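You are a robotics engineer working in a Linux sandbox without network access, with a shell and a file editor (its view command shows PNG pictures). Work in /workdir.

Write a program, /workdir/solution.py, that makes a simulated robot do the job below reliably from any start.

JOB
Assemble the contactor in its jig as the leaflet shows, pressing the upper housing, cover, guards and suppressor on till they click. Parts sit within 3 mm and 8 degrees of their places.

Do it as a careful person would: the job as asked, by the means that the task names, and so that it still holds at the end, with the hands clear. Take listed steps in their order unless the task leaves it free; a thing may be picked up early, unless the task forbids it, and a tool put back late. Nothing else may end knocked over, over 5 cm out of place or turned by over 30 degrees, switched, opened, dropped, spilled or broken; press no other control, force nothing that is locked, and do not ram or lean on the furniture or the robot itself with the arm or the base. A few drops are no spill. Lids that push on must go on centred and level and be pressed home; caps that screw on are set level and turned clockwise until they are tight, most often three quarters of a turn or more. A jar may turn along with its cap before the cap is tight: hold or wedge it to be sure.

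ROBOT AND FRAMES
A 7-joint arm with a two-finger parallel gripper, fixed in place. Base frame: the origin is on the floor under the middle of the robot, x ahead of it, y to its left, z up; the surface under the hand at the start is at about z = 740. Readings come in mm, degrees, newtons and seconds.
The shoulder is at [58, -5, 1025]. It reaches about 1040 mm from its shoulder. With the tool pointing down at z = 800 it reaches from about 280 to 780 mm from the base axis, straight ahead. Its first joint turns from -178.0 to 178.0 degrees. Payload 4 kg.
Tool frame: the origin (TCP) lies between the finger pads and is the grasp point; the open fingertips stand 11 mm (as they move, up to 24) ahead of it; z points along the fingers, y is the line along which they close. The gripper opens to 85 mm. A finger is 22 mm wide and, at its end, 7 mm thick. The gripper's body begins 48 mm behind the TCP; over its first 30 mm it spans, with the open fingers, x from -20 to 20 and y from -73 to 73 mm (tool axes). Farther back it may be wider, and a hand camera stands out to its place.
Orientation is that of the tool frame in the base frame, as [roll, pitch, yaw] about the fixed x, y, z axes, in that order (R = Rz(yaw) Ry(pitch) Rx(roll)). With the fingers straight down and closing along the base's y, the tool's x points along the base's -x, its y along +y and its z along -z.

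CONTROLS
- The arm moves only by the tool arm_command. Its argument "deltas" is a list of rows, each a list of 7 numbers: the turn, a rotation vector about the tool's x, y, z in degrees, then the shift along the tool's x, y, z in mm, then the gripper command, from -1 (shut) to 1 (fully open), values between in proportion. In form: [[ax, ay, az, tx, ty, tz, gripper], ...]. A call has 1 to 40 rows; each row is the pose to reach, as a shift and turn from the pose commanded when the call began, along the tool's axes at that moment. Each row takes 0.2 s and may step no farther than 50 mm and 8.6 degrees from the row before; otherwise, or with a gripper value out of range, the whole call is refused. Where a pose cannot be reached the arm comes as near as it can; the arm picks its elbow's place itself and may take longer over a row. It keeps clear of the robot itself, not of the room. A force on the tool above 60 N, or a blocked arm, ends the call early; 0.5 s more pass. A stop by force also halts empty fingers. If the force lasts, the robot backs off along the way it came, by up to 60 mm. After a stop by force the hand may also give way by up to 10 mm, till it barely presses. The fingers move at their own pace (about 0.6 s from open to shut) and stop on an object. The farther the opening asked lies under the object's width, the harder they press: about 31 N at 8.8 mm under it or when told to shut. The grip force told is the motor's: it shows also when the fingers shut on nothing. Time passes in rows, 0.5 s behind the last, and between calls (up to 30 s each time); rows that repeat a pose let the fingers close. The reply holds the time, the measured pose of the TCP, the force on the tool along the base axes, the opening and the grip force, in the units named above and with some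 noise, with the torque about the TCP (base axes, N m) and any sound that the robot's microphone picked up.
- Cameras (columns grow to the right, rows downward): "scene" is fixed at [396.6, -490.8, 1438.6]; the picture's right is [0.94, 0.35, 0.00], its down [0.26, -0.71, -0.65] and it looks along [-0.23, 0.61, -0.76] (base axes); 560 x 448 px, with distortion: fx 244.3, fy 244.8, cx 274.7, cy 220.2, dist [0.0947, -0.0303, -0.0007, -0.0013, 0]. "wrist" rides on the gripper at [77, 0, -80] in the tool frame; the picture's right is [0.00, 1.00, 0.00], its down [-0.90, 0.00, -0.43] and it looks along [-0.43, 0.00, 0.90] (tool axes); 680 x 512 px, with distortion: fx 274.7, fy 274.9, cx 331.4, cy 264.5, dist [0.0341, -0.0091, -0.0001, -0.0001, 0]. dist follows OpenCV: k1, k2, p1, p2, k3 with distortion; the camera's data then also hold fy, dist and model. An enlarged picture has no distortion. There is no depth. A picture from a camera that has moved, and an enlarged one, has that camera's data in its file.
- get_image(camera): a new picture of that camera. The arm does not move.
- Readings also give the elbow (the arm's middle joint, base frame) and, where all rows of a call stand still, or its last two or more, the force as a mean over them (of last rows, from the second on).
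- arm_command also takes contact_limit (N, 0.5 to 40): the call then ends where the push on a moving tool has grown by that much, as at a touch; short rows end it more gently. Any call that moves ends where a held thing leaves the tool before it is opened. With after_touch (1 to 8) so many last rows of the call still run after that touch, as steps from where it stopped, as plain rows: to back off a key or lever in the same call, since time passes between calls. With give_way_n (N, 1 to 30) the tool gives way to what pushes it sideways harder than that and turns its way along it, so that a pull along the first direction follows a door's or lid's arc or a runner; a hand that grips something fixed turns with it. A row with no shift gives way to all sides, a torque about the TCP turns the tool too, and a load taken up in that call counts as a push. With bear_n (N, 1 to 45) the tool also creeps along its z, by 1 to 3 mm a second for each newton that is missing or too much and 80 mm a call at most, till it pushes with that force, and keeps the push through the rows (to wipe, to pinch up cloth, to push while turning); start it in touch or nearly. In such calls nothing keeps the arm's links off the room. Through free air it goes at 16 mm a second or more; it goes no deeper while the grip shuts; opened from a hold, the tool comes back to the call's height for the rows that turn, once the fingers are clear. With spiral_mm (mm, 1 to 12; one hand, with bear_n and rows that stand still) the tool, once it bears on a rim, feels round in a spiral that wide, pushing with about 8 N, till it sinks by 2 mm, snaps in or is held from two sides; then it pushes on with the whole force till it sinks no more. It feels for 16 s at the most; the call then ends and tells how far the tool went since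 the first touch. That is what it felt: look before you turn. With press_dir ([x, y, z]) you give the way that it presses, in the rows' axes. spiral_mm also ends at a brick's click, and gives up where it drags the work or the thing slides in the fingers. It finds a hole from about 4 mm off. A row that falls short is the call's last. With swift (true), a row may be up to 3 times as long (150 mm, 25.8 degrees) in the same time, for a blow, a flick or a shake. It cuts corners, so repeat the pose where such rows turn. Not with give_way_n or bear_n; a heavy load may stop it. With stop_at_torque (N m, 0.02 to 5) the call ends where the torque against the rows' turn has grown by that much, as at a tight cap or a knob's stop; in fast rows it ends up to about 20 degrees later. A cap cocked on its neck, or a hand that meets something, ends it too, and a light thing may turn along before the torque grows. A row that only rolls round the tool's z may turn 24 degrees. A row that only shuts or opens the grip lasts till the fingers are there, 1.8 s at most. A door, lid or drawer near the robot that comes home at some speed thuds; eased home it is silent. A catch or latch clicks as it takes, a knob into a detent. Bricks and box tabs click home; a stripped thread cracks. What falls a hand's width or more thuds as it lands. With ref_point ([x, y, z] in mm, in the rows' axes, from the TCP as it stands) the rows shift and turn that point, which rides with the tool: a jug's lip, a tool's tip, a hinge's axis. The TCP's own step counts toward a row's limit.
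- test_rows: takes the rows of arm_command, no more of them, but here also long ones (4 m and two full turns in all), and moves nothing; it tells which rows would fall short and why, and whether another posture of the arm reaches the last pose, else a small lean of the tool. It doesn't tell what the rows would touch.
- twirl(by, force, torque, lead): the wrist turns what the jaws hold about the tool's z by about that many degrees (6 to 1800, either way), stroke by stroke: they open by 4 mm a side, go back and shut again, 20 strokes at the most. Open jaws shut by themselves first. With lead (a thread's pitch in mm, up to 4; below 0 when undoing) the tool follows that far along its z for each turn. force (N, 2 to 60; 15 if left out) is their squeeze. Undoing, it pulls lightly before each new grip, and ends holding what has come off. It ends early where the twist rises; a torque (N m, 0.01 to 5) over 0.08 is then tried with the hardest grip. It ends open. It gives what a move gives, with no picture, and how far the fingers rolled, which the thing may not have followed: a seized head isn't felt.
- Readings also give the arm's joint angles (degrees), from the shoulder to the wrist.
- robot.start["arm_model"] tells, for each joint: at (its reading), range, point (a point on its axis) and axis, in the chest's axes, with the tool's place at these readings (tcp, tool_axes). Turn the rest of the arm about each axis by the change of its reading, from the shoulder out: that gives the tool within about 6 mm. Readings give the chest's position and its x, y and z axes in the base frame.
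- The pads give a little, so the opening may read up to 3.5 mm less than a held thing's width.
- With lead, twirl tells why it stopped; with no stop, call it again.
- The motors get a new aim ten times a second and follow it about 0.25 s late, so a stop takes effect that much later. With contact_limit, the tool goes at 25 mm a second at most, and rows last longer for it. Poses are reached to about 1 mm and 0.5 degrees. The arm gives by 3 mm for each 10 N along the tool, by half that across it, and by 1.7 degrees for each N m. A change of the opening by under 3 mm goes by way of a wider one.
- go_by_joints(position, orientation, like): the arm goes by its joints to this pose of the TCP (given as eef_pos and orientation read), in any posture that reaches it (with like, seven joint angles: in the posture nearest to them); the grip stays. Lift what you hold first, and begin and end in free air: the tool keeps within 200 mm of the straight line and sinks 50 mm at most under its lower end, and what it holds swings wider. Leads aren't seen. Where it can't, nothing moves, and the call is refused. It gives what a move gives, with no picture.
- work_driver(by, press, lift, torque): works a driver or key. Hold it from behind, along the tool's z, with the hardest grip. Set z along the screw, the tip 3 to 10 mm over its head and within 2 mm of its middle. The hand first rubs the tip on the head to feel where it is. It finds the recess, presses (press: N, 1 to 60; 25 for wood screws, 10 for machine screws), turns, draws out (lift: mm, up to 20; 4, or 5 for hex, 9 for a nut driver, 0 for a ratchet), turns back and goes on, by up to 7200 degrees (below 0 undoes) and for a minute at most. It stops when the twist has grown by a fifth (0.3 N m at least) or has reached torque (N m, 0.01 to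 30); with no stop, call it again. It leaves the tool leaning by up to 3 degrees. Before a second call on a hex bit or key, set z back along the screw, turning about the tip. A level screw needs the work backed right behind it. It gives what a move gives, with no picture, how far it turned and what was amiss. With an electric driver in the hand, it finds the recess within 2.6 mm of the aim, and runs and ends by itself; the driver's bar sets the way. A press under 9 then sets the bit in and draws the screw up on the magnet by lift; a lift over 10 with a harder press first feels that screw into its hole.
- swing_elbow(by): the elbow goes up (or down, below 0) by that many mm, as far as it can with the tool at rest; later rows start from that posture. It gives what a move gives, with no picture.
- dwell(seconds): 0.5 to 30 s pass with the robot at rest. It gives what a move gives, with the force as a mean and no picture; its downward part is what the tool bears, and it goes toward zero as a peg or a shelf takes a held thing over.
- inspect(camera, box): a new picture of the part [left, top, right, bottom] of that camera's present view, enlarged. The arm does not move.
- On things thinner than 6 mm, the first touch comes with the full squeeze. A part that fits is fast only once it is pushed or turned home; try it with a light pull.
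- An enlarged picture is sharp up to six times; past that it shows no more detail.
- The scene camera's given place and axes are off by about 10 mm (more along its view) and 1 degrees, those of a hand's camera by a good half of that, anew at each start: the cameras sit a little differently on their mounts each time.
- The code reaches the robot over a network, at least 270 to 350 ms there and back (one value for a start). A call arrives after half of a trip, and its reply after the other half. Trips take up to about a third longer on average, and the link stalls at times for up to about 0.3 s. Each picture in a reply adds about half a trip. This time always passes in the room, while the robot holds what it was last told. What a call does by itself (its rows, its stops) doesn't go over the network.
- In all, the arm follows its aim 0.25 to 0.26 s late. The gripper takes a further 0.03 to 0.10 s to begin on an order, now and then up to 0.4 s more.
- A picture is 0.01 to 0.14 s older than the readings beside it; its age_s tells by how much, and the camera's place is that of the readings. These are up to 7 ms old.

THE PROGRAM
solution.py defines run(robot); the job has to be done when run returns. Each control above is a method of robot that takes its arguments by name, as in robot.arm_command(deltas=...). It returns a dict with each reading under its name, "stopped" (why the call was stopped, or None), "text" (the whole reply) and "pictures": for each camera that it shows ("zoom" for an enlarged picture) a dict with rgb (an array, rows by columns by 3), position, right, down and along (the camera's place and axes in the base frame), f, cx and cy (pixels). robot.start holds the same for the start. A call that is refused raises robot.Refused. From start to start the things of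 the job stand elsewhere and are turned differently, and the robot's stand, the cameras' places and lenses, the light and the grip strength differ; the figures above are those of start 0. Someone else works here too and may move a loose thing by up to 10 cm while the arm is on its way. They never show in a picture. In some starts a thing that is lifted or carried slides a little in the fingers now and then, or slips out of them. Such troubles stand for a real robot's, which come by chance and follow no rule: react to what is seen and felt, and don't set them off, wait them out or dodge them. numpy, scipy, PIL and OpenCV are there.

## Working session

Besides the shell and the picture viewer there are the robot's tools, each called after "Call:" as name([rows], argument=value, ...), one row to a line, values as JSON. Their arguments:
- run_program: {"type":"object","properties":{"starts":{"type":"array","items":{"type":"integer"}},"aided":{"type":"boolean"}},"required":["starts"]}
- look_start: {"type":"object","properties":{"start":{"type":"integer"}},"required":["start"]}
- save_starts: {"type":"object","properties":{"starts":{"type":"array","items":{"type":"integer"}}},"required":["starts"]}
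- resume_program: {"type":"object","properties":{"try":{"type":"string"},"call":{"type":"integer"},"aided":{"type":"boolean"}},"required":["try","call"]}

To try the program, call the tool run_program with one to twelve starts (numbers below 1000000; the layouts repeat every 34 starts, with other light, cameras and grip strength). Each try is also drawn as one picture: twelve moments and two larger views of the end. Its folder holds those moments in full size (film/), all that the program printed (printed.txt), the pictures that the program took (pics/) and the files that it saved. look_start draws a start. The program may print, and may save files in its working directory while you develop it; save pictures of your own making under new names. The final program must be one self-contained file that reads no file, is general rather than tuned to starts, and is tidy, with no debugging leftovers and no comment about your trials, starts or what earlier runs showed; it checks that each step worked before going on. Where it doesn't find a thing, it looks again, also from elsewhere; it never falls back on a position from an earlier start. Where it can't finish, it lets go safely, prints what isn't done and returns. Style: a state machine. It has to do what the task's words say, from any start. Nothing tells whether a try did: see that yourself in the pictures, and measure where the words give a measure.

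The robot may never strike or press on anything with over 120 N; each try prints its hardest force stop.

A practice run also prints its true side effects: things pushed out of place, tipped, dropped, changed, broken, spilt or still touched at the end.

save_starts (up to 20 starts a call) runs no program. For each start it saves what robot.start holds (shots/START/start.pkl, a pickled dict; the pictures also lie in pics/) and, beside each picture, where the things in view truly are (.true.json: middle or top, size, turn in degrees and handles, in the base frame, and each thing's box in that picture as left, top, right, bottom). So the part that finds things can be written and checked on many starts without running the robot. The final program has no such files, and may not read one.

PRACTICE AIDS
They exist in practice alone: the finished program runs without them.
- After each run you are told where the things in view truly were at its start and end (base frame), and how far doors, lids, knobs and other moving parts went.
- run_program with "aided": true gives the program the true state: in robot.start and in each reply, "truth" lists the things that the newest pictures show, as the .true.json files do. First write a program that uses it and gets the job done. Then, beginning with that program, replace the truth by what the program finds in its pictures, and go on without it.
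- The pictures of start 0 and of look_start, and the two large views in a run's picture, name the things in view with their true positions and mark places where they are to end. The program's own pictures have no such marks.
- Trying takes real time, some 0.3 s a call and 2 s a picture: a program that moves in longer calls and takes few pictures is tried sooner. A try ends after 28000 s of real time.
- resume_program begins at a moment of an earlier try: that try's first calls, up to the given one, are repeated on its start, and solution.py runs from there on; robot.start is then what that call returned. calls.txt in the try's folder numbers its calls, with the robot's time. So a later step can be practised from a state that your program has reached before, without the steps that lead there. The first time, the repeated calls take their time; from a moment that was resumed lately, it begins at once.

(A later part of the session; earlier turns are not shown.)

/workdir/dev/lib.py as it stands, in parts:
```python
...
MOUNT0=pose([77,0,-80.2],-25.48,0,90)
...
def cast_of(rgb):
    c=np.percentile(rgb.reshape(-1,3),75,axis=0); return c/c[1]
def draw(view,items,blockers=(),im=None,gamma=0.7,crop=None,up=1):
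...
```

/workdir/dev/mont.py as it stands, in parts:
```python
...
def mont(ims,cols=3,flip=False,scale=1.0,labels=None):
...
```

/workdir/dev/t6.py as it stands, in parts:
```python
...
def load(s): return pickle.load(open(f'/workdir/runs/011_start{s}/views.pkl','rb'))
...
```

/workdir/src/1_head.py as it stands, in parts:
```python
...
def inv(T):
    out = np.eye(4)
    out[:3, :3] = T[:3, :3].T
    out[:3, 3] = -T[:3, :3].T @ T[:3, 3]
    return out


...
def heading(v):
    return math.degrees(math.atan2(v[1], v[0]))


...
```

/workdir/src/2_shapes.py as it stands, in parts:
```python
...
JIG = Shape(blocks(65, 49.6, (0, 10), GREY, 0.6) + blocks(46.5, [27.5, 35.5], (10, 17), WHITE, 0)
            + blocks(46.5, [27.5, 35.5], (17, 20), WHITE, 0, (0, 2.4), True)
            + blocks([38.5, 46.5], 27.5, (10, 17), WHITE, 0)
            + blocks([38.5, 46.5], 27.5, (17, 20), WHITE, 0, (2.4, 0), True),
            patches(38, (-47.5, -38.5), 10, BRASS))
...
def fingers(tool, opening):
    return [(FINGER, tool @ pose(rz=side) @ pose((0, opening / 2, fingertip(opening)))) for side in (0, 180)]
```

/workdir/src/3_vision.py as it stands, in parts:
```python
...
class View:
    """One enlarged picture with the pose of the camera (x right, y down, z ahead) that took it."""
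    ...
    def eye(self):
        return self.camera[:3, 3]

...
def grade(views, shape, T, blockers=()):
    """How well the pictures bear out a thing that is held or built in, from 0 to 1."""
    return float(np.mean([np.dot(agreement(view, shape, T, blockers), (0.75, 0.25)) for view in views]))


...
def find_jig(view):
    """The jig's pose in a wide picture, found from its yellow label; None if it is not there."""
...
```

```bash
cd /workdir && export OMP_NUM_THREADS=1 OPENBLAS_NUM_THREADS=1 && cat dev/lib.py; cat dev/mont.py; grep -n "def find_jig" -A48 src/*.py; grep -n "^def calibrate" -A50 src/*.py; ls runs/036_start33/pics | head -30
```

```text
import sys,glob,pickle,os,time
sys.path.insert(0,'/workdir/dev')
_src=''.join(open(f).read() for f in sorted(glob.glob('/workdir/src/[1-9]_*.py')))
open('/workdir/dev/sol.py','w').write(_src)
from sol import *
from mont import mont
np.set_printoptions(precision=2,suppress=True,linewidth=200)
def lean(axis): return math.degrees(math.acos(min(1.0, abs(axis[2]))))
MOUNT0=pose([77,0,-80.2],-25.48,0,90)
def toolT(v): return pose(v['eef_pos'],*v['orientation'])
def cast_of(rgb):
    c=np.percentile(rgb.reshape(-1,3),75,axis=0); return c/c[1]
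def draw(view,items,blockers=(),im=None,gamma=0.7,crop=None,up=1):
    if im is None: im=np.ascontiguousarray((255*(view.rgb[...,::-1]/255.)**gamma).astype(np.uint8))
    if up!=1: im=cv2.resize(im,None,fx=up,fy=up,interpolation=cv2.INTER_CUBIC)
    for it in items:
        sh,T=it[:2]; col=it[2] if len(it)>2 else (0,0,255)
        p,a,c,w=visible_edges(view,sh,T,blockers)
        for (u,v),ww in zip((view.project(p)+.5)*up-.5,w):
            cv2.circle(im,(int(round(u*16)),int(round(v*16))),14,col if ww>.31 else (255,120,0),-1,cv2.LINE_AA,4)
    if crop is not None:
        sh,T=items[0][:2]; c=apply(T,sh.middle); u,v=view.project(c)*up; h=(sh.radius*1.05+crop)*view.scale(c)*up
        im=cv2.getRectSubPix(im,(int(2*h),int(2*h)),(float(u),float(v)))
    return im
def runviews(run):
    V=pickle.load(open(f'/workdir/runs/{run}/views.pkl','rb')); out={}
    F=sorted(glob.glob(f'/workdir/runs/{run}/pics/*_zoom.png'),key=lambda x:int(os.path.basename(x).split('_')[0]))
    if len(F)>len(V): F=F[-len(V):]
    for (n,v),f in zip(V.items(),F):
        f=[f]
        w=View(dict(rgb=np.ascontiguousarray(cv2.imread(f[0])[...,::-1]),f=v['f'],cx=v['cx'],cy=v['cy']),v['camera'],v['cast'],fingers(v['tool'],v['width'])); w.info=v; w.n=n; out[n]=w
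    return out
def study_case(run,n):
    c=pickle.load(open(f'/workdir/runs/{run}/study{n:04d}.pkl','rb')); V=runviews(run)
    b=Bench(c['jig']); b.fixtures[-1]=(LEAFLET,c['leaflet']); b.seated,b.sighted,f=([Thing(KINDS[n],T,sc) for n,T,sc in c[k]] for k in ('seated','sighted','found'))
    return b,[V[n] for n in c['ns']],c['place'],c['within'],f[0]
import cv2,glob,sys,numpy as np
def mont(ims,cols=3,flip=False,scale=1.0,labels=None):
    H=max(i.shape[0] for i in ims); W=max(i.shape[1] for i in ims)
    out=np.zeros((H*((len(ims)+cols-1)//cols),W*cols,3),np.uint8)
    for k,i in enumerate(ims):
        if flip: i=i[::-1,::-1]
        i=np.ascontiguousarray(i)
        if labels: cv2.putText(i,labels[k],(5,22),0,0.7,(0,0,255),2)
        out[k//cols*H:k//cols*H+i.shape[0],k%cols*W:k%cols*W+i.shape[1]]=i
    if scale!=1: out=cv2.resize(out,None,fx=scale,fy=scale,interpolation=cv2.INTER_AREA)
    return out
if __name__=='__main__':
    import argparse
    ap=argparse.ArgumentParser(); ap.add_argument('out'); ap.add_argument('files',nargs='+'); ap.add_argument('-c',type=int,default=3); ap.add_argument('-f',action='store_true'); ap.add_argument('-s',type=float,default=1); ap.add_argument('-g',type=float,default=1)
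    a=ap.parse_args()
    ims=[cv2.imread(f) for f in a.files]
    if a.g!=1: ims=[(255*(i/255.)**a.g).astype(np.uint8) for i in ims]
    cv2.imwrite(a.out,mont(ims,a.c,a.f,a.s,[f.split('/')[-1][:-4] for f in a.files]))
src/3_vision.py:452:def find_jig(view):
src/3_vision.py-453-    """The jig's pose in a wide picture, found from its yellow label; None if it is not there."""
src/3_vision.py-454-    found, label = (0.4, None), (0, 43, 0)
src/3_vision.py-455-    for uv in peaks(view.colours[BRASS], 12, 0.1, 30, 12):
src/3_vision.py-456-        place = np.r_[view.on_level(uv, TABLE + 10)[:2], TABLE]
src/3_vision.py-457-        if norm(place[:2]) < 900:
src/3_vision.py-458-            poses = [pose(place, rz=yaw) @ pose(label) for yaw in range(0, 360, 6)]
src/3_vision.py-459-            T = fit([view], JIG, search(view, JIG, poses, 30)[0][1], (30, 30, 10, 0.3, 0.3, 30), reach=5)
src/3_vision.py-460-            found = max(found, (grade([view], JIG, T), T), key=lambda pair: pair[0])
src/3_vision.py-461-    return found[1]
--
src/7_job.py:94:    def find_jig(self):
src/7_job.py-95-        self.count('search')
src/7_job.py-96-        for yaw in (0, 25, -25, 50, -50):
src/7_job.py-97-            T = pose(rz=yaw) @ tool_pose((560, 0, 1080), 0, 20)
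src/7_job.py-98-            self.arm.go_by_joints(T)
src/7_job.py-99-            self.arm.grip(WIDEST)
src/7_job.py-100-            self.jig = find_jig(self.eye.picture(WIDE_BOX))
src/7_job.py-101-            if self.jig is not None:
src/7_job.py-102-                self.bench = Bench(self.jig)
src/7_job.py-103-                return State.CALIBRATE
src/7_job.py-104-        raise Exhausted('the jig was not found')
src/7_job.py-105-
src/7_job.py-106-    def calibrate(self):
src/7_job.py-107-        arm, eye, shots = self.arm, self.eye, []
src/7_job.py-108-        azimuth, jig = heading(self.jig[:3, 3] - SHOULDER), self.jig
src/7_job.py-109-        for distance, yaw, pitch, aside in CALIBRATION:
src/7_job.py-110-            self.travel(eye.vantage(jig[:3, 3] + 10 * UP, distance, azimuth + yaw, pitch, aside))
src/7_job.py-111-            view = eye.look(around(JIG, jig, 12))
src/7_job.py-112-            shots.append((arm.tool, view))
src/7_job.py-113-        found = calibrate(shots, eye.mount, jig)
src/7_job.py-114-        found = found and calibrate(shots, *found[:2])
src/7_job.py-115-        if not found or found[2] > 0.8:
src/7_job.py-116-            return State.FIND_JIG
src/7_job.py-117-        eye.mount, self.bench = found[0], Bench(found[1])
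src/7_job.py-118-        self.tries.clear()
src/7_job.py-119-        self.travel(tool_pose(np.r_[apply(found[1], (0, -70, 0))[:2], 1080], azimuth, 20))
src/7_job.py-120-        self.bench.find_leaflet(eye.picture(WIDE_BOX))
src/7_job.py-121-        return State.SURVEY
src/7_job.py-122-
src/7_job.py-123-    def survey(self):
src/7_job.py-124-        """Look over the whole work area; each time from other places."""
src/7_job.py-125-        bench, shift = self.bench, (self.surveys % 3) * np.array([-45, -35, 0])
src/7_job.py-126-        places = [apply(bench.jig, shift + (x * way, y, 0)) for y, way in ((160, 1), (-35, -1), (-230, 1))
src/7_job.py-127-                  for x in (-250, 0, 250)]
src/7_job.py-128-        views = [self.overlook(place, 330) for place in places]
src/7_job.py-129-        self.surveys += 1
src/7_job.py-130-        bench.measure_leaflet(views[:3])
src/7_job.py-131-        bench.find_racks(views)
src/7_job.py-132-        bench.sighted = []
src/7_job.py-133-        bench.read(views)
src/7_job.py-134-        self.last_place = bench.jig[:3, 3]
src/7_job.py-135-        return State.CHOOSE
src/7_job.py-136-
src/7_job.py-137-    def choose(self):
src/7_job.py-138-        """Decide which part to take next, or where to look for one that is missing."""
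src/7_job.py-139-        bench = self.bench
src/7_job.py-140-        if self.arm.catches < bench.catches() and self.tries['relatch'] < 3:
src/7_job.py-141-            return State.RELATCH
src/7_job.py-142-        if len(bench.seated) == len(STEPS):
src/3_vision.py:269:def calibrate(shots, mount, jig):
src/3_vision.py-270-    """The camera's mount on the tool and the jig's pose, from pictures of the jig: (tool pose, view) each."""
src/3_vision.py-271-    corners = np.array(list(itertools.product((-50, 50), (-40, 40), (10, 20))), float)
src/3_vision.py-272-    sightings = []
src/3_vision.py-273-    for tool, view in shots:
src/3_vision.py-274-        view.camera = tool @ mount
src/3_vision.py-275-        T = search(view, JIG, [jig], 32)[0][1]
src/3_vision.py-276-        T = fit([view], JIG, fit([view], JIG, T, FREE, reach=4), FREE, reach=1.5)
src/3_vision.py-277-        if agreement(view, JIG, T)[0] > 0.33:
src/3_vision.py-278-            sightings.append((tool, apply(inv(view.camera) @ T, corners)))
src/3_vision.py-279-    if len(sightings) < 4:
src/3_vision.py-280-        return None
src/3_vision.py-281-
src/3_vision.py-282-    def poses(x):
src/3_vision.py-283-        return mount @ pose(x[:3], *x[3:6]), pose((*jig[:2, 3] + x[6:8], TABLE + x[8]), rz=heading(jig[:, 0]) + x[9])
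src/3_vision.py-284-
src/3_vision.py-285-    def misfit(x):
src/3_vision.py-286-        on_tool, T = poses(x)
src/3_vision.py-287-        expected = np.array([apply(inv(tool @ on_tool) @ T, corners) for tool, _ in sightings])
src/3_vision.py-288-        seen = np.array([points for _, points in sightings])
src/3_vision.py-289-        return np.r_[np.cross(unit(seen), expected).ravel() / 0.6, x / [8, 8, 8, 2, 2, 2, 30, 30, TABLE_SLACK, 10]]
src/3_vision.py-290-
src/3_vision.py-291-    best = least_squares(misfit, np.zeros(10), loss='soft_l1')
src/3_vision.py-292-    return (*poses(best.x), 0.6 * math.sqrt(3 * np.mean(np.square(best.fun[:-10]))))
src/3_vision.py-293-
src/3_vision.py-294-
src/3_vision.py-295-def painted(view, bodies):
src/3_vision.py-296-    """For each pixel, the colour of the highest block of the bodies that shows there; -1 if none does."""
src/3_vision.py-297-    canvas = np.full(view.size[::-1], -1, np.int8)
src/3_vision.py-298-    solids = [solid for shape, T in bodies for solid in zip(apply(T, shape.corners), shape.colours)]
src/3_vision.py-299-    for corners, colour in sorted(solids, key=lambda solid: solid[0][:, 2].max()):
src/3_vision.py-300-        if ((corners - view.eye) @ view.camera[:3, 2]).min() > 5:
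src/3_vision.py-301-            cv2.fillConvexPoly(canvas, cv2.convexHull(np.round(view.project(corners)).astype(np.int32)), colour)
src/3_vision.py-302-    return canvas
src/3_vision.py-303-
src/3_vision.py-304-
src/3_vision.py-305-def distance_from(view, bodies):
src/3_vision.py-306-    """For each pixel, how many pixels away the nearest of the bodies shows."""
src/3_vision.py-307-    return cv2.distanceTransform((painted(view, bodies) < 0).astype(np.uint8), cv2.DIST_L2, 3)
src/3_vision.py-308-
src/3_vision.py-309-
src/3_vision.py-310-def distance_from_edges(view, bodies, blockers):
src/3_vision.py-311-    """For each pixel, how many pixels away the nearest edge of the bodies shows."""
src/3_vision.py-312-    free = np.ones(view.size[::-1], np.uint8)
src/3_vision.py-313-    for shape, T in bodies:
src/3_vision.py-314-        point, along = visible_edges(view, shape, T, [body for body in blockers if body[1] is not T])[:2]
src/3_vision.py-315-        strokes = view.project(point[:, None] + [[-0.7], [0.7]] * along[:, None] * shape.pitch)
src/3_vision.py-316-        cv2.polylines(free, list(np.round(strokes).astype(np.int32)), False, 0)
src/3_vision.py-317-    return cv2.distanceTransform(free, cv2.DIST_L2, 3)
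src/3_vision.py-318-
src/3_vision.py-319-
000_scene.json
000_scene.png
000_wrist.json
000_wrist.png
005_zoom.json
005_zoom.png
009_zoom.json
009_zoom.png
013_zoom.json
013_zoom.png
017_zoom.json
017_zoom.png
021_zoom.json
021_zoom.png
025_zoom.json
025_zoom.png
029_zoom.json
029_zoom.png
033_zoom.json
033_zoom.png
038_zoom.json
038_zoom.png
042_zoom.json
042_zoom.png
046_zoom.json
046_zoom.png
050_zoom.json
050_zoom.png
054_zoom.json
054_zoom.png
```

```bash
cd /workdir && cat src/4_bench.py
```

```text
# ---------------------------------------------------------------- the bench and the order of work

@dataclass(frozen=True)
class Step:
    """One part to put in: the step whose part takes it (None: the jig) and its seat in that part's frame."""
    kind: Kind
    host: int | None
    seat: np.ndarray
    entry: float            # how far above the seat the part meets the first rim
    click: bool
    berth: float            # how far aside, along the host's x, the part comes down as far as that rim


def step(name, host, xyz, entry, turn=0, click=False, berth=0):
    return Step(KINDS[name], host, pose(xyz, rz=turn), entry, click, berth)


STEPS = [step('lower housing', None, (0, 0, 10), 10), step('core', 0, (0, 0, 3), 43), step('coil', 1, (0, 0, 10), 20),
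         step('spring', 2, (0, 0, 19), 4), step('carrier', 0, (0, 0, 38.5), 8),
         step('upper housing', 0, (0, 0, 36), 43, click=True),
         *(step('terminal', 5, (27 * side, y * side, 24), 6, 90 - 90 * side) for side in (1, -1) for y in POLES),
         *(step('bridge', 4, (0, y, 25), 8) for y in POLES),
         step('cover', 5, (0, 0, 30), 10, click=True),
         *(step('guard', 5, (35.5 * side, 0, 30), 11, click=True, berth=2 * side) for side in (1, -1)),
         step('suppressor', 15, (0, 0, 25), 5, click=True)]

WORK_AREA = np.array([[-480, -420], [396, 330]])        # in the jig's frame
SURVEY_ORDER = ('guard', 'suppressor', 'carrier', 'terminal', 'bridge', 'coil', 'upper housing', 'lower housing',
                'cover', 'core', 'spring')
CLEAR, LIKELY, FAINT = 0.62, 0.52, 0.38                 # scores of sightings
SEATED = (1.5, 1.5, 0.3, 0.5, 0.5, 3)                   # how far a part may stray from its seat


def in_work_area(place):
    return np.all((place > WORK_AREA[0]) & (place < WORK_AREA[1]), -1)


class Bench:
    """What is known of the table: its fixtures, the loose parts and the parts that are in place."""

    def __init__(self, jig):
        self.jig, self.level = jig, jig[2, 3]
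        self.fixtures = [(JIG, jig), (LEAFLET, jig @ pose((0, 185, 0)))]    # until it is seen, keep off the jig's back
        self.seated, self.sighted = [], []

    def find_leaflet(self, view):
        poses = [self.fixtures[-1][1] @ pose(rz=a) for a in range(-14, 15)]
        self.fixtures[-1] = LEAFLET, search(view, LEAFLET, poses, 120)[0][1]
        self.measure_leaflet([view])

    def measure_leaflet(self, views):
        self.fixtures[-1] = LEAFLET, fit(views, *self.fixtures[-1], reach=6)

    def find_racks(self, views):
        for rack in RACKS:
            if all(shape is not rack.shape for shape, _ in self.fixtures):
                found = best([match([view], rack, lying(rack, view.on_level(view.size / 2, self.level), self.level, 0),
                                    180, self.fixtures) for view in views])
                if found.score > CLEAR + 0.04 and self.possible(found):
                    self.fixtures.insert(1, found.body)

    def needed(self, kind):
        return sum(step.kind is kind for step in STEPS[len(self.seated):])

    def loose(self, kind=None):
        """The likeliest sightings, as many of each kind as are still needed."""
        kinds = [kind] if kind else KINDS.values()
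        return [t for kind in kinds for t in [t for t in self.sighted if t.kind is kind][:self.needed(kind)]]

    def missing(self, kind, score):
        """How many parts of a kind have no sighting with more than that score."""
        return self.needed(kind) - sum(thing.score > score for thing in self.loose(kind))

    def fixed(self):
        return self.fixtures + [thing.body for thing in self.seated]

    def bodies(self, but=None):
        return self.fixed() + [thing.body for thing in self.loose() if thing is not but]

    def known(self, score=CLEAR):
        return self.fixed() + [thing.body for thing in self.loose() if thing.score > score]

    def possible(self, thing):
        """Whether a sighting lies in the work area, above the table and not inside something that is fixed."""
        points, place = apply(thing.pose, thing.kind.bulk), apply(inv(self.jig), thing.middle)[:2]
        near = [(shape, T) for shape, T in self.fixed()
                if norm(apply(T, shape.middle) - thing.middle) < shape.radius + thing.kind.shape.radius]
        sunk = any(shape.contains(apply(inv(T), points), -0.3).mean() > (0.1 if shape is JIG else 0.35)
                   for shape, T in near)        # other models leave out their pockets
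        return not sunk and points[:, 2].min() > self.level - 4 and in_work_area(place)

    def on_assembly(self, thing):
        return np.all(np.abs(apply(inv(self.jig), thing.middle)[:2]) < (55, 40))

    def add(self, things):
        """Take in sightings; of two that claim the same room, the better one stays."""
        kept = []
        for thing in sorted(self.sighted + things, key=lambda thing: -thing.score):
            if thing.score > FAINT and not any(thing.overlaps(other) for other in kept):
                kept.append(thing)
        self.sighted = kept

    def forget(self, thing):
        self.sighted = [other for other in self.sighted if other is not thing]

    def doubt(self, view):
        """Drop the sightings that a new picture does not bear out."""
        for thing in [thing for thing in self.sighted if in_sight(view, thing)]:
            self.forget(thing)
            if merit([view], *thing.body, self.known()) > max(thing.score - 0.15, LIKELY):
                self.add([thing])

    def read(self, views):
        """Look through pictures for the parts that are missing: upright ones first, then fallen ones."""
        areas = []
        for view in views:
            pixels = np.stack(np.meshgrid(*(np.arange(n) for n in view.size)), -1)
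            place = apply(inv(self.jig), view.on_level(pixels, self.level))[..., :2]
            areas.append(in_work_area(place))
        for (upright, enough), by_colour in itertools.product(((True, CLEAR), (False, LIKELY)), (True, False)):
            for kind, (view, area) in itertools.product((KINDS[name] for name in SURVEY_ORDER), zip(views, areas)):
                if self.missing(kind, enough) and (kind.colour != PLAIN or not by_colour):
                    known, within = self.known(enough), 0.4 * kind.shape.radius + 6
                    free = area & (distance_from(view, known + view.hand) > 6)
                    found = [match([view], kind, lying(kind, place, self.level, rest), within, known)
                             for place in clues(view, kind, self.level, free, by_colour)
                             for rest in ([0] if upright else range(1, len(kind.rests)))]
                    self.add([thing for thing in found if self.possible(thing)])

    def identify(self, views, place, within):
        """The best account of what lies near a place: a missing part in one of its rests, or the next one tilted."""
        kind, known, found = self.step.kind, self.known(), []
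        if place[2] < self.level + 45:
            found = [match(views, other, lying(other, place, self.level, rest), within, known)
                     for other in KINDS.values() if other is kind or self.missing(other, CLEAR)
                     for rest in range(len(other.rests))]
        hints = [thing.pose for thing in found if thing.kind is kind]
        if norm(place[:2] - self.jig[:2, 3]) < 70:
            perched = lying(kind, place, self.top(), 0)
            hints += [search(view, kind.shape, perched, within, known, 1, (-5, 0, 5))[0][1] for view in views]
        found = best([Thing(kind, pose(place))] + [thing for thing in found if self.possible(thing)])
        tilted = [] if found.score > 0.72 else match_freely(views, kind, place, within, known, hints)
        return best([found] + [thing for thing in tilted
                               if self.possible(thing) and thing.score > max(found.score, LIKELY + 0.04) + 0.03])

    @property
    def step(self):
        return STEPS[len(self.seated)]

    def host(self):
        return self.fixtures[0] if self.step.host is None else self.seated[self.step.host].body

    def seat(self):
        """Where the next part goes."""
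        return self.host()[1] @ self.step.seat

    def berth(self, step):
        """The shift that keeps a part clear of what stands beside its seat."""
        return step.berth * self.seated[step.host].pose[:3, 0] if step.berth else np.zeros(3)

    def catches(self):
        """How many catches should be holding by now."""
        return sum(step.click for step in STEPS[:len(self.seated)])

    def see_seated(self, views, seat):
        """The next part as it sits in its seat; None if the pictures do not show it there."""
        kind = self.step.kind
        found, upturned = (polish(views, kind, T, SEATED, self.fixed(), grade, stride=1)
                           for T in (seat, seat @ kind.flip))
        sure = found.score > max(LIKELY, upturned.score - 0.12)
        return found if sure and norm(found.pose[:3, 3] - seat[:3, 3]) < 2.5 else None

    def measure_host(self, view, blockers):
        """Follow the part that is to take the next one, as it may have shifted within its play."""
        if self.step.host is not None:
            host = self.seated[self.step.host]
            blockers = blockers + [body for body in self.fixed() if body[1] is not host.pose]
            host.pose = fit([view], *host.body, (0.5, 0.5, 0.1, 0.1, 0.1, 0.6), blockers=blockers, reach=1.5)

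    def top(self):
        """The height of the assembly."""
        bodies = [self.fixtures[0]] + [thing.body for thing in self.seated]
        return max(apply(T, shape.bounds)[:, 2].max() for shape, T in bodies)

    def floor(self):
        """The height that is clear of every loose part, wherever it may have been moved."""
        heights = [step.kind.shape.bounds[1, 2] for step in STEPS[len(self.seated) + 1:]]
        return self.level + max(heights + [20]) + 9

    def clearings(self, thing):
        """The three roomiest places on the table that lie handy to the arm."""
        skins = np.concatenate([apply(T, shape.skin[::25])[:, :2] for shape, T in self.bodies(but=thing)])
        places = [apply(self.jig, (x, y, 0)) for x in range(-280, 281, 20) for y in range(-220, 101, 20)]
        merits = [min(np.linalg.norm(skins - p[:2], axis=1).min(), 80 + thing.kind.shape.radius)
                  - 0.25 * abs(norm(p[:2]) - 510) - 0.03 * norm(p - thing.middle) for p in places]
        chosen = []
        for i in np.argsort(merits)[::-1]:
            if all(norm(places[i] - other) > 90 for other in chosen):
                chosen.append(places[i])
        return chosen[:3]
```

View /workdir/runs/036_start33/pics/004_zoom.png

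```text
The path /workdir/runs/036_start33/pics/004_zoom.png does not exist. Please provide a valid path.
```

```bash
cd /workdir && export OMP_NUM_THREADS=1 OPENBLAS_NUM_THREADS=1 && cat > dev/fj.py <<'E'
from lib import *
import json
def view(d,f):
    j=json.load(open(f[:-4]+'.json')); rgb=np.ascontiguousarray(cv2.imread(f)[...,::-1])
    C=np.eye(4); C[:3]=np.transpose([j[k] for k in ('right','down','along','position')]); C[:3,:3]=Rotation.from_matrix(C[:3,:3]).as_matrix()
    tool=C@inv(MOUNT0)
    v=View(dict(rgb=rgb,f=j['f'],cx=j['cx'],cy=j['cy']),C,cast_of(rgb),fingers(tool,85)); v.tool=tool; return v
if __name__=='__main__':
    ims=[]
    for r in sorted(glob.glob('/workdir/runs/03[56]_start*')):
        F=sorted(glob.glob(r+'/pics/*_zoom.png'),key=lambda x:int(os.path.basename(x).split('_')[0]))
        v=view(r,F[0]); T=find_jig(v)
        print(r[-11:],F[0][-12:],None if T is None else (T[:3,3],round(heading(T[:,0])),round(grade([v],JIG,T),2)))
        ims.append(draw(v,[(JIG,T)] if T is not None else []))
    cv2.imwrite('/workdir/pics/fj.png',mont(ims[-4:],2,scale=0.7))
E
cd dev && python fj.py; sed -n '/^class Eye/,$p' ../src/6_arm.py
```

```text
035_start24 005_zoom.png (array([590.63,  68.21, 752.77]), -91, 0.7)
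035_start25 005_zoom.png (array([ 599.1 , -227.48,  732.42]), -90, 0.62)
035_start26 005_zoom.png (array([598.42,  63.65, 747.28]), -89, 0.62)
035_start27 005_zoom.png (array([656.04,  15.14, 752.89]), -90, 0.63)
035_start28 005_zoom.png (array([592.83, 266.96, 740.88]), -90, 0.72)
036_start29 005_zoom.png (array([633.25,  23.6 , 744.08]), -90, 0.73)
036_start30 005_zoom.png (array([599.23, 113.84, 745.26]), -90, 0.61)
036_start31 005_zoom.png (array([642.43,  20.19, 739.25]), -90, 0.68)
036_start32 005_zoom.png (array([594.02, 176.7 , 743.81]), -90, 0.69)
036_start33 005_zoom.png (array([308.71, 302.35, 739.04]), 140, 0.42)
class Eye:
    """The hand camera."""

    def __init__(self, robot, arm):
        self.robot, self.arm, self.lens = robot, arm, robot.start['pictures']['wrist']
        camera = np.eye(4)
        camera[:3] = np.transpose([self.lens[key] for key in ('right', 'down', 'along', 'position')])
        self.mount, self.cast = inv(arm.tool) @ camera, None

    def vantage(self, point, distance, yaw, pitch, aside):
        """The tool pose from which the camera sees a point so far off, and aside degrees above its middle."""
        T = tool_pose((0, 0, 0), yaw, pitch)
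        return shifted(T, point - apply(T @ self.mount @ pose(rx=aside), (0, 0, distance)))

    def picture(self, box):
        """An enlarged picture of a part of the camera's view."""
        self.arm.rest()
        picture = self.robot.inspect(camera='wrist', box=[int(v) for v in box])['pictures']['zoom']
        if self.cast is None:
            table = np.percentile(picture['rgb'].reshape(-1, 3), 75, axis=0)
            self.cast = table / table[1]
        return View(picture, self.arm.tool @ self.mount, self.cast, fingers(self.arm.tool, self.arm.width))

    def look(self, points):
        """An enlarged picture that just holds the points."""
        seen = apply(inv(self.arm.tool @ self.mount), points)
        uv = seen[:, :2] / np.maximum(seen[:, 2:], 20) * self.lens['f'] + (self.lens['cx'], self.lens['cy'])
        size = np.array(self.lens['rgb'].shape[1::-1])
        low, high = np.clip(uv.min(0), 0, size), np.clip(uv.max(0), 0, size)
        half = size / 2 * np.clip(((high - low) / size).max(), 1 / 6, 1)
        middle = np.clip((low + high) / 2, half, size - half)
        return self.picture([*middle - half, *middle + half])


def around(shape, T, margin=0.0):
    """The corners of a box that holds a body, with a level margin."""
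    corners = apply(T, list(itertools.product(*shape.bounds.T)))
    return np.concatenate([corners + (x, y, 0) for x in (-margin, margin) for y in (-margin, margin)])
```

View /workdir/pics/fj.png

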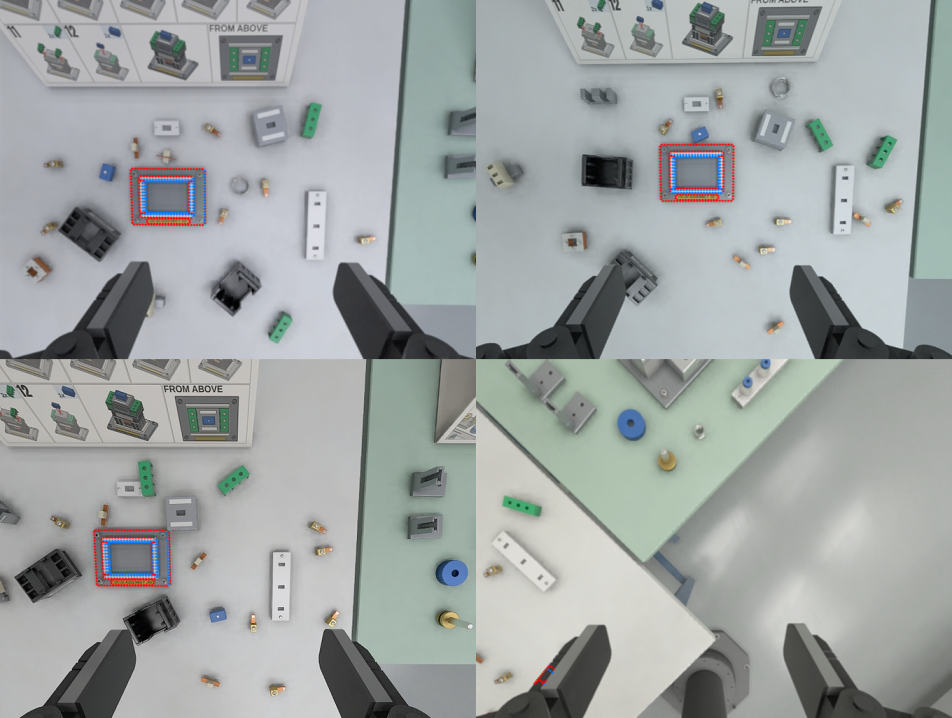

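```bash
cd /workdir && cat src/5_*.py; sed -n '1,/^class Eye/p' src/6_arm.py
```

```text
# ---------------------------------------------------------------- the hand's room and reach

DOWN = pose(rx=180)
SHOULDER, WRIST_TO_TCP = np.array([58.0, 0.0, 1025.0]), 309.5
UPPER_ARM, FOREARM = 420.8, 314.4
WIDEST = 85.0


def tool_pose(place, yaw, pitch=0):
    """The tool pointing down with its camera toward yaw; pitch swings the fingers to the camera's side."""
    return pose(place, rz=yaw) @ DOWN @ pose(ry=pitch)


def wrist_of(T):
    return T[..., :3, 3] - WRIST_TO_TCP * T[..., :3, 2] - SHOULDER


def yaw_of(T):
    return math.degrees(math.atan2(T[1, 0] + T[0, 1], T[0, 0] - T[1, 1]))


def twist_of(T):
    """The yaw of a tool pose, counted from the arm's own direction."""
    return wrap(yaw_of(T) - heading(wrist_of(T)))


def swing_of(T):
    """The lean of a tool pose, as a level rotation vector."""
    axis = np.array([T[1, 2], -T[0, 2], 0])
    return unit(axis) * math.atan2(norm(axis), -T[2, 2])


def reachable(T, spare=0.0):
    wrist = wrist_of(T)
    span = norm(wrist)
    if not 265 + spare < span < 722 - spare or math.hypot(*wrist[:2]) < 250 + spare:
        return False
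    drop = math.acos((span ** 2 + FOREARM ** 2 - UPPER_ARM ** 2) / (2 * span * FOREARM)) - math.asin(wrist[2] / span)
    forearm = np.r_[unit(wrist[:2]) * math.cos(drop), -math.sin(drop)]
    return forearm @ T[:3, 2] > math.cos(math.radians(105)) and abs(twist_of(T)) < 166 - spare / 3


def between(A, B, pitch=40.0, sweep=7.5):
    """Poses on the straight way from A to B, turning the way round that the wrist allows."""
    swing_a, swing_b = swing_of(A), swing_of(B)
    yaw_a, yaw_b = twist_of(A) + heading(wrist_of(A)), twist_of(B) + heading(wrist_of(B))
    turn = abs(yaw_b - yaw_a) + math.degrees(norm(swing_b - swing_a))
    count = max(1, math.ceil(norm(B[:3, 3] - A[:3, 3]) / pitch), math.ceil(turn / sweep))
    poses = []
    for t in np.arange(1, count + 1) / count:
        T = tool_pose(A[:3, 3] + t * (B[:3, 3] - A[:3, 3]), yaw_a + t * (yaw_b - yaw_a))
        poses.append(twisted(T, np.r_[0, 0, 0, swing_a + t * (swing_b - swing_a)], T[:3, 3]))
    return poses


def hand_boxes(shut, opened):
    """The room that one half (y > 0) of the hand sweeps between two openings, as low and high corners."""
    tip, out = fingertip(shut), opened / 2
    return np.array([[(-11, shut / 2, tip - 38), (11, out + 7, tip)],
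                     [(-8, shut / 2, tip - 50), (8, out + 13, tip - 7.5)],
                     [(-17, 0, -50), (17, out + 36, fingertip(opened) - 30)],
                     [(-24, 0, -80), (24, max(out + 36, 50), -44)],
                     [(-52, 0, -WRIST_TO_TCP), (52, 62, -74)],
                     [(20, 0, -110), (99, 26, -66)],
                     [(-74, 0, -200), (114, 30, -84)]], float)


def box_corners(boxes):
    """The outer corners of both halves of the hand."""
    return np.stack([boxes[:, [0, 0, 1, 1] * 2, 0], boxes[:, [1] * 8, 1] * ([1] * 4 + [-1] * 4),
                     boxes[:, [0, 1] * 4, 2]], -1).reshape(-1, 3)


class Obstacles:
    """The skins of things on the table, for telling how near the hand comes to them."""

    def __init__(self, bodies, level):
        self.level = level
        bodies = [(shape, T @ pose((0, -2, 0), rx=2) if shape is LEAFLET else T) for shape, T in bodies]    # to be safe
        self.skins = [apply(T, shape.skin).astype(np.float32) for shape, T in bodies]
        self.middles = np.array([apply(T, shape.middle) for shape, T in bodies])
        self.radii = np.array([shape.radius for shape, _ in bodies])

    @staticmethod
    def _gaps(points, boxes):
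        points = np.array([points[:, 0], np.abs(points[:, 1]), points[:, 2]])
        outside = np.maximum(np.maximum(boxes[:, 0, :, None] - points, points - boxes[:, 1, :, None]), 0)
        return np.sqrt(np.square(outside).sum(1).min(0))

    def clearance(self, T, boxes, enough=4.0, every=1):
        """The least distance from the boxes of the hand to the table or a thing; no more than enough."""
        least = min(enough, apply(T, box_corners(boxes))[:, 2].min() - self.level)
        back, boxes = inv(T).astype(np.float32), boxes.astype(np.float32)
        gaps = self._gaps(apply(back, self.middles), boxes) - self.radii
        for i in np.argsort(gaps):
            if least <= 0 or gaps[i] > least:
                break
            points = self.skins[i][::every] @ back[:3, :3].T + back[:3, 3]
            points = points[points[:, 2] < boxes[:, 1, 2].max() + least]
            if len(points):
                least = min(least, float(self._gaps(points, boxes).min()))
        return least


def route(start, goal, obstacles, boxes, floor, pace):
    """Poses from start to goal, pace apart: above the floor, and rising only where something is in the way."""
    def in_reach(T):
        wrist = wrist_of(T)
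        radius = math.hypot(*wrist[:2])
        allowed = np.clip(radius, 255, math.sqrt(max(722 ** 2 - wrist[2] ** 2, 0)))
        return shifted(T, np.r_[unit(wrist[:2]) * (allowed - radius), 0])

    def at(T, z):
        return in_reach(shifted(T, (z - T[2, 3]) * UP))

    def free_height(T):
        z = max(min(start[2, 3], goal[2, 3]), T[2, 3] + floor - apply(T, box_corners(boxes))[:, 2].min())
        while z < floor + 300 and obstacles.clearance(at(T, z), boxes, 9, 3) < 9:
            z += 8
        return z

    stops = [start, *between(start, goal, pace, 7)]
    near = norm(goal[:2, 3] - start[:2, 3]) < 25 and norm(turn_between(start, goal)) < 15
    if not near or any(obstacles.clearance(T, boxes, 4, 3) < 4 for T in stops):
        needs = [start[2, 3], *map(free_height, stops), goal[2, 3]]
        needs = [max(needs[i:i + 3]) for i in range(len(stops))]
        heights = [max(z - 0.8 * pace * abs(i - k) for k, z in enumerate(needs)) for i in range(len(stops))]
        stops = [start, *map(at, stops, heights), goal]
    return [T for a, b in zip(stops, stops[1:]) if not np.allclose(a, b, atol=0.01)
            for T in between(a, b, 1.3 * pace)] or [goal]


# ---------------------------------------------------------------- grasps and plans

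@dataclass(eq=False)
class Grasp:
    tool: np.ndarray        # the tool's pose in the part's frame
    width: float


def pinches(kind, axis, angle, most):
    """The best ways to pinch a part along one of its axes, coming from one direction round that axis.

    They are given as the tool's poses in the part's frame, the widths and the costs.
    """
    u, v = (k for k in range(3) if k != axis)
    stride = 2 if kind.shape.radius > 40 else 1
    filled = np.moveaxis(kind.filled, axis, 2)[::stride, ::stride]
    iu, iv = np.nonzero(filled.any(2))
    high = np.where(filled[iu, iv], kind.axes[axis] + 0.5, -99).max(1)
    low = np.where(filled[iu, iv], kind.axes[axis] - 0.5, 99).min(1)
    ahead, closing, cells = np.zeros(3), np.eye(3)[axis], np.zeros((len(iu), 3))
    ahead[[u, v]] = math.sin(math.radians(angle)), -math.cos(math.radians(angle))
    cells[:, u], cells[:, v] = kind.axes[u][iu * stride], kind.axes[v][iv * stride]
    side = np.cross(closing, ahead)
    depth, offset = cells @ ahead, (cells - kind.centre) @ side
    moments = np.c_[np.ones(len(depth)), depth, offset, depth ** 2, offset ** 2]
    found = []
    for middle in np.arange(-16, 17) * 1.25 * stride:
        near, beside, under = (np.abs(offset - middle) < half for half in (20, 12.5, 10.5))
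        if not under.any():
            continue
        tips = np.arange(depth[beside].min() + 2.5, min(depth[beside].max() + 3, depth[near].min() + 30), stride)
        swept = beside & (depth < tips[:, None] + 2 * stride - 0.1)
        outer, inner = np.where(swept, high, -99).max(1), np.where(swept, low, 99).min(1)
        touched = under & (depth < tips[:, None]) & (high > outer[:, None] - 1.1) & (low < inner[:, None] + 1.1)
        sums = touched @ moments
        area, mean = sums[:, 0] * stride ** 2, sums[:, 1:] / np.maximum(sums[:, :1], 1)
        tall, broad = np.sqrt(12 * np.abs(mean[:, 2:] - mean[:, :2] ** 2) + 1).T
        cost = (12 / np.minimum(tall, 12) + 12 / np.minimum(broad, 14) + 30 / np.clip(area, 1, 120)
                + 0.1 * np.abs(mean[:, 1]) + 0.05 * np.abs(mean[:, 1] - middle) + 0.01 * (tips - tips[:1])
                + 0.15 * np.maximum(0, tips - mean[:, 0] - 8))
        rows = np.c_[cost, np.full(len(tips), middle), tips, inner, outer]
        found.append(rows[(area >= 14) & (outer - inner < 70)])
    rows = np.concatenate(found)
    cost, middle, tip, a, b = rows[np.argsort(rows[:, 0])[:most]].T
    tools = np.tile(np.eye(4), (len(cost), 1, 1))
    tools[:, :3, :3] = np.c_[side, closing, ahead]
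    places = np.c_[kind.centre @ side + middle, (a + b) / 2, tip - fingertip(b - a - 1)]
    tools[:, :3, 3] = places @ [side, closing, ahead]
    return np.r_[tools, tools * [-1, -1, 1, 1]], np.tile(b - a, 2), np.tile(cost, 2)


class Grasps:
    """The grasps of a kind of part: those from above, or those from all round."""

    def __init__(self, kind, all_round):
        ways = (itertools.product(range(3), [*range(5, 360, 10), 0, 90, 180, 270], [None]) if all_round
                else itertools.product(range(2), (-20, -10, 0, 10, 20), [220]))
        found = [pinches(kind, *way) for way in ways]
        if kind.shape.see_through and not all_round:
            found += [(pose(rz=a) @ tools, *rest) for a in (30, 60) for tools, *rest in found]
        self.tools, self.widths, self.costs = (np.concatenate(column) for column in zip(*found))
        self.grasp = functools.cache(lambda i: Grasp(self.tools[i], self.widths[i]))

    def leans(self, T):
        return np.degrees(np.arccos(np.clip(-self.tools[:, :3, 2] @ T[2, :3], -1, 1)))

    def above_table(self, T, level):
        """Which grasps keep the hand off the table, and not too slanted, with the part in the pose T."""
        good = self.leans(T) < 56
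        for width in np.unique(self.widths[good]):
            some = np.flatnonzero(good & (self.widths == width))
            up = T[2] @ self.tools[some]
            good[some] = (up[:, :3] @ box_corners(hand_boxes(width, width + 12)).T).min(1) + up[:, 3] > level + 1.9
        return good


grasps_of = functools.cache(Grasps)


@dataclass
class Plan:
    """How to move a part from where it lies to a goal: its seat, or a place on the table."""
    grasp: Grasp
    opening: float          # of the fingers as they come down
    goal: np.ndarray
    final: bool
    cost: float
    gap: float = 0.0        # how far above the seat the fingers have to let go


RELEASE = 6.0               # by how much the fingers open to let a part go in its seat
STANDOFF = 45.0             # from how far the hand comes straight at a part


def backed(T, by):
    return T @ pose((0, 0, -by))


def gripped(T, planned):
    """A part's pose T in the tool's frame, once the pads have centred and squared it as planned."""
    off = T @ inv(planned)
    return pose((off[0, 3], 0, off[2, 3]), ry=turn_between(planned, T)[1]) @ planned


class Planner:
    """Finds the cheapest way to get a loose part nearer to the seat that is next."""

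    def __init__(self, bench, tried=()):
        self.bench, self.step, self.kind = bench, bench.step, bench.step.kind
        self.tried = tried          # the tool's poses, in the part's frame, that are better not used again
        self.assembly = Obstacles(bench.fixed(), bench.level)
        self.seats = [bench.seat() @ twin for twin in self.kind.twins]
        self._seating = functools.cache(self._seating)
        self.obstacles = None

    def plan(self, thing, like=None, only_direct=False):
        """The best plan for a part, or None; an earlier plan for it is kept if it still serves."""
        self.obstacles = Obstacles(self.bench.bodies(but=thing), self.bench.level)
        if like:
            taking = self._taking(like.grasp, thing.pose)
            if taking and taking[1] >= like.opening:
                return like
        return self._direct(thing.pose) or (None if only_direct else self._detour(thing))

    def amended(self, plan, held):
        """The plan for a part that has slid in the hand; None if it cannot go into its seat like that."""
        grasp = Grasp(inv(held), plan.grasp.width)
        seating = self._seating(grasp, 0.3)
        return seating and Plan(grasp, plan.opening, seating[1], True, plan.cost, seating[2])

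    def setting_aside(self, plan, thing, held):
        """The plan that stands the part in the hand back on the table."""
        self.obstacles = Obstacles(self.bench.bodies(), self.bench.level)
        grasp = Grasp(inv(held), plan.grasp.width)
        goals = self._goals(self.kind.rests[0], 0, self.bench.clearings(thing))
        goal = self._putting(grasp, goals, 0)
        goal = min(goals, key=lambda T: abs(twist_of(T @ grasp.tool))) if goal is None else goal
        return Plan(grasp, plan.opening, goal, False, plan.cost)

    def extraction(self, thing):
        """The plan that lifts a hemmed-in part out with any grasp that fits, and lays it down as it comes."""
        grasps, T, options = grasps_of(self.kind, True), thing.pose, []
        bottom = apply(T, self.kind.shape.skin)[:, 2].min()
        for i in np.flatnonzero(grasps.above_table(T, max(self.bench.level, bottom - 8))):
            taking = self._taking(grasps.grasp(i), T, plays=(4.5,), least=0.3)
            if taking:
                options.append((grasps.costs[i] + 2 * taking[0], grasps.grasp(i), taking[1]))
        for cost, grasp, opening in sorted(options, key=lambda option: option[0])[:5]:
            hand = apply(T @ grasp.tool, box_corners(hand_boxes(grasp.width, grasp.width + 20)))
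            lie = shifted(T, -np.r_[thing.middle[:2], min(bottom, hand[:, 2].min() - 1.5)])
            goal = self._putting(grasp, self._goals(lie, 0, self.bench.clearings(thing)), 1)
            if goal is not None:
                return Plan(grasp, opening, goal, False, cost)
        return None

    def dragging(self, thing):
        """How to draw a hemmed-in part into the open: the pose of the shut fingers on top of it, and their shift."""
        skin, walls = apply(thing.pose, self.kind.shape.skin), np.concatenate(self.obstacles.skins)
        centre, bottom = apply(thing.pose, self.kind.centre), skin[:, 2].min()
        walls = KDTree(walls[walls[:, 2] > bottom + 3])
        moves = [move for rest in self._stages for move in self._moves(thing.pose, bottom, rest)]
        grasps = [move[1] for move in moves[::1 + len(moves) // 60]]

        def promise(shift):
            room = [walls.query(skin[::3] + share * shift)[0].min() for share in np.linspace(0, 1, 8)]
            if min(room[1:]) < min(room[0], 2):
                return 0
            return 1 + sum(bool(self._taking(grasp, shifted(thing.pose, shift))) for grasp in grasps) + room[-1] / 10

        lengths = (15,) if self.bench.on_assembly(thing) else (15, 45)
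        shifts = [far * pose(rz=a)[:3, 0] for far in lengths for a in range(0, 360, 20)]
        for shift in sorted(shifts, key=promise)[:-6:-1]:
            for slant, offset, turn in itertools.product((0, 20, 40), (0, 4, 8), (90, -90, 0, 180, 45, -45, 135, -135)):
                tip = centre + offset * unit(shift)
                tip[2] = skin[np.linalg.norm((skin - tip)[:, :2], axis=1) < 9, 2].max()
                tool = twisted(backed(tool_pose(tip, heading(shift) + turn), fingertip(0)),
                               np.r_[0, 0, 0, math.radians(slant) * np.cross(UP, unit(shift))], tip)
                if all(reachable(T, 5) and self.obstacles.clearance(T, hand_boxes(0, 0)) > 1
                       for T in (*between(tool, shifted(tool, shift), 12), tool, backed(tool, STANDOFF))):
                    return tool, shift
        return None

    def _taking(self, grasp, T, spare=0, plays=(14, 9, 6), least=1.3):
        """The cost and the opening for a grasp of the loose part in the pose T; None if it is barred."""
        tool = T @ grasp.tool
        if all(reachable(P, spare) for P in (tool, backed(tool, STANDOFF), shifted(tool, STANDOFF * UP))):
            for play, extra in zip(plays, (0, 0.7, 2)):
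                opening = min(grasp.width + play, WIDEST)
                room = self.obstacles.clearance(tool, hand_boxes(grasp.width, opening))
                if room > least:
                    tried = sum(norm(P[:3, 3] - grasp.tool[:3, 3]) < 12 and norm(turn_between(P, grasp.tool)) < 25
                                for P in self.tried)
                    return extra + 1 / room - 0.25 + (twist_of(tool) / 170) ** 4 + 2 * tried, opening
        return None

    def _seating(self, grasp, least=0.9):
        """The cost, goal and gap for putting the part into its seat with a grasp; None if it is barred."""
        boxes, options = hand_boxes(grasp.width, grasp.width + RELEASE), []
        for goal in self.seats:
            tool = goal @ grasp.tool
            if tool[2, 2] < -0.9 and reachable(tool) and reachable(shifted(tool, 70 * UP)):
                for gap in (0, 1.5, 3) if self.step.entry > 5 and not self.step.click else (0,):
                    room = self.assembly.clearance(shifted(tool, gap * UP), boxes)
                    if room > least:
                        options.append(((twist_of(tool) / 150) ** 2 + 0.4 * gap + 1.2 * max(0, 2.5 - room), goal, gap))
                    if room > 2.5:
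                        break
        return min(options, key=lambda option: option[0], default=None)

    def _direct(self, T):
        """The plan that takes the part from the pose T straight to its seat."""
        grasps, best = grasps_of(self.kind, False), None
        costs = grasps.costs + 0.12 * grasps.leans(np.eye(4)) + 0.02 * grasps.leans(T)
        for i in sorted(np.flatnonzero(grasps.above_table(T, self.bench.level)), key=costs.item):
            if best and costs[i] >= best.cost - 0.15:
                break
            seating = reachable(T @ grasps.tools[i]) and self._seating(grasps.grasp(i))
            if seating and (best is None or costs[i] + seating[0] < best.cost):
                taking = self._taking(grasps.grasp(i), T)
                cost = taking and costs[i] + seating[0] + taking[0]
                if taking and (best is None or cost < best.cost):
                    best = Plan(grasps.grasp(i), taking[1], seating[1], True, cost, seating[2])
        return best

    def _stages(self):
        """The rests, sorted by the number of further turns that it takes to get the part upright from them."""
        grasps = grasps_of(self.kind, True)
        fits = [[grasps.above_table(rest @ twin, 0) for twin in self.kind.twins[:2]] for rest in self.kind.rests]
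        order = [0]
        for done in order:
            order += [i for i in range(len(fits)) if i not in order and any((fits[i][0] & f).any() for f in fits[done])]
        return order

    def _moves(self, T, level, rest):
        """The ways to get a part from the pose T into a rest, cheapest first: cost, grasp and new lie."""
        grasps, moves = grasps_of(self.kind, True), []
        for twin in self.kind.twins[:2 if rest else 1]:
            lie = self.kind.rests[rest] @ twin
            costs = grasps.costs + (grasps.leans(T) / 35) ** 2 + (grasps.leans(lie) / 35) ** 2
            some = sorted(np.flatnonzero(grasps.above_table(T, level) & grasps.above_table(lie, 0)), key=costs.item)
            moves += [(costs[i], grasps.grasp(i), lie) for i in some[:200] + some[200::1 + len(some) // 400]]
        return sorted(moves, key=lambda move: move[0])

    def _detour(self, thing):
        """The plan that sets the part down where, and so that, it is easier to take."""
        clearings = self.bench.clearings(thing)
        level = max(self.bench.level, apply(thing.pose, self.kind.shape.skin)[:, 2].min() - 4)
        for stage, rest in enumerate(self._stages):
            best, goals = None, {}
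            for cost, grasp, lie in self._moves(thing.pose, level, rest):
                if best and cost >= best.cost - 0.5:
                    break
                taking = self._taking(grasp, thing.pose)
                if taking and (best is None or cost + taking[0] < best.cost - 0.3):
                    if id(lie) not in goals:
                        goals[id(lie)] = self._goals(lie, stage, clearings)
                    goal = self._putting(grasp, goals[id(lie)], stage)
                    if goal is not None:
                        best = Plan(grasp, taking[1], goal, False, cost + taking[0])
            if best:
                return best
        return None

    def _goals(self, lie, stage, clearings):
        """The poses on the table from which a part that lies so can be turned further upright."""
        goals = [pose(place, rz=yaw) @ lie for place in clearings for yaw in range(0, 360, 30)]
        onward = [move[1] for rest in self._stages[:stage] for move in self._moves(lie, 0, rest)[:24]]
        return [T for T in goals if not stage or any(self._taking(grasp, T, 15) for grasp in onward)]

    def _putting(self, grasp, goals, stage):
        """The handiest of the goals for setting the part down with a grasp."""
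        for goal in sorted(goals, key=lambda T: abs(twist_of(T @ grasp.tool))):
            tool = goal @ grasp.tool
            if (reachable(tool, 15) and reachable(backed(tool, STANDOFF), 15)
                    and self.obstacles.clearance(tool, hand_boxes(grasp.width, grasp.width + 20), 1.3) >= 1.3
                    and (stage or self._direct(goal))):
                return goal
        return None


# ---------------------------------------------------------------- the arm and its camera

SIDEWAYS_GIVE = 0.15        # mm for each newton


class Arm:
    """Moves the tool through poses in the base frame and keeps the last readings."""

    def __init__(self, robot):
        self.robot, self.opening, self.clicked = robot, robot.start['gripper_width'], False
        self.catches = 0        # how many were heard to take, less those heard to let go
        self._note(robot.start)

    def _note(self, reply):
        self.tool = pose(reply['eef_pos'], *reply['orientation'])
        self.width = reply['gripper_width']
        self.force = np.array(reply.get('mean force', reply['wrist_force']))
        self.stopped = reply.get('stopped')
        heard = ' '.join(line for line in reply.get('text', '').splitlines() if line.startswith('heard'))
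        clicks = heard.count('snap') + heard.count('click')
        self.clicked = self.clicked or clicks > 0
        self.catches += clicks - heard.count('pop')

    def rest(self, seconds=0.5):
        self._note(self.robot.dwell(seconds=seconds))

    def go(self, poses, **options):
        """Pass through the poses; False if the arm was stopped on the way or fell short."""
        while poses:
            steps = [inv(self.tool) @ T for T in poses[:40]]
            rows = [[*turn_between(np.eye(4), T), *T[:3, 3], min(self.opening / 42.5 - 1, 1)] for T in steps]
            rows = list(itertools.takewhile(lambda row: norm(row[:3]) < 150, rows))
            self._note(self.robot.arm_command(deltas=np.round(rows, 3).tolist(), **options))
            last, poses = poses[len(rows) - 1], poses[len(rows):]
            if self.stopped or (not options and (norm(last[:3, 3] - self.tool[:3, 3]) > 9
                                                 or norm(turn_between(last, self.tool)) > 3)):
                return False
            if poses:
                poses = between(self.tool, poses[0], 48, 8.3) + poses[1:]
        return True

    def go_by_joints(self, T):
        """Go to a pose in the usual posture, with the elbow up."""
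        like = [heading(wrist_of(T)), 25, 0, 90, 0, 65, twist_of(T)]
        angles = Rotation.from_matrix(T[:3, :3]).as_euler('xyz', degrees=True)
        self._note(self.robot.go_by_joints(position=T[:3, 3].tolist(), orientation=angles.tolist(), like=like))

    def grip(self, opening):
        self.opening = opening
        self.go([self.tool])

    def glide(self, goal, limit=None):
        """Go straight and steadily to a pose; with a limit, False if a push of that much stopped the tool."""
        guard = {'contact_limit': limit} if limit else {}
        return self.go(between(self.tool, goal, 2 if limit else 12) + [goal] * 2, give_way_n=30, **guard)

    def settle(self, goal, within=0.4):
        """Go to a pose nearby, and correct until the tool stands over it as closely as it can."""
        for attempt in range(7):
            off = (inv(goal) @ self.tool)[:3, 3]
            square = norm(turn_between(goal, self.tool)) < 0.7
            if square and norm(off[:2]) < within + 0.05 * attempt and abs(off[2]) < 1.5:
                break
            if not self.glide(shifted(goal, goal[:3, :2] @ off[:2] * (0.3 if norm(off[:2]) < 1.5 else 0))):
                return False
        return True

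    def bear(self, force, rows=5, shift=(0, 0, 0), **options):
        """Push straight down with a force, and keep pushing along a level shift."""
        way = between(self.tool, shifted(self.tool, shift), 2) if any(shift) else []
        self.go([self.tool] * rows + way, bear_n=force, press_dir=(-self.tool[2, :3]).tolist(), **options)

    def relax(self):
        """Ease off until the tool only just rests on what it touches."""
        for _ in range(3):
            if self.force[2] > 5:
                self.bear(2, 8)
            elif norm(self.force[:2]) > 4:
                self.glide(shifted(self.tool, np.r_[SIDEWAYS_GIVE * self.force[:2], 0]))


class Eye:
```

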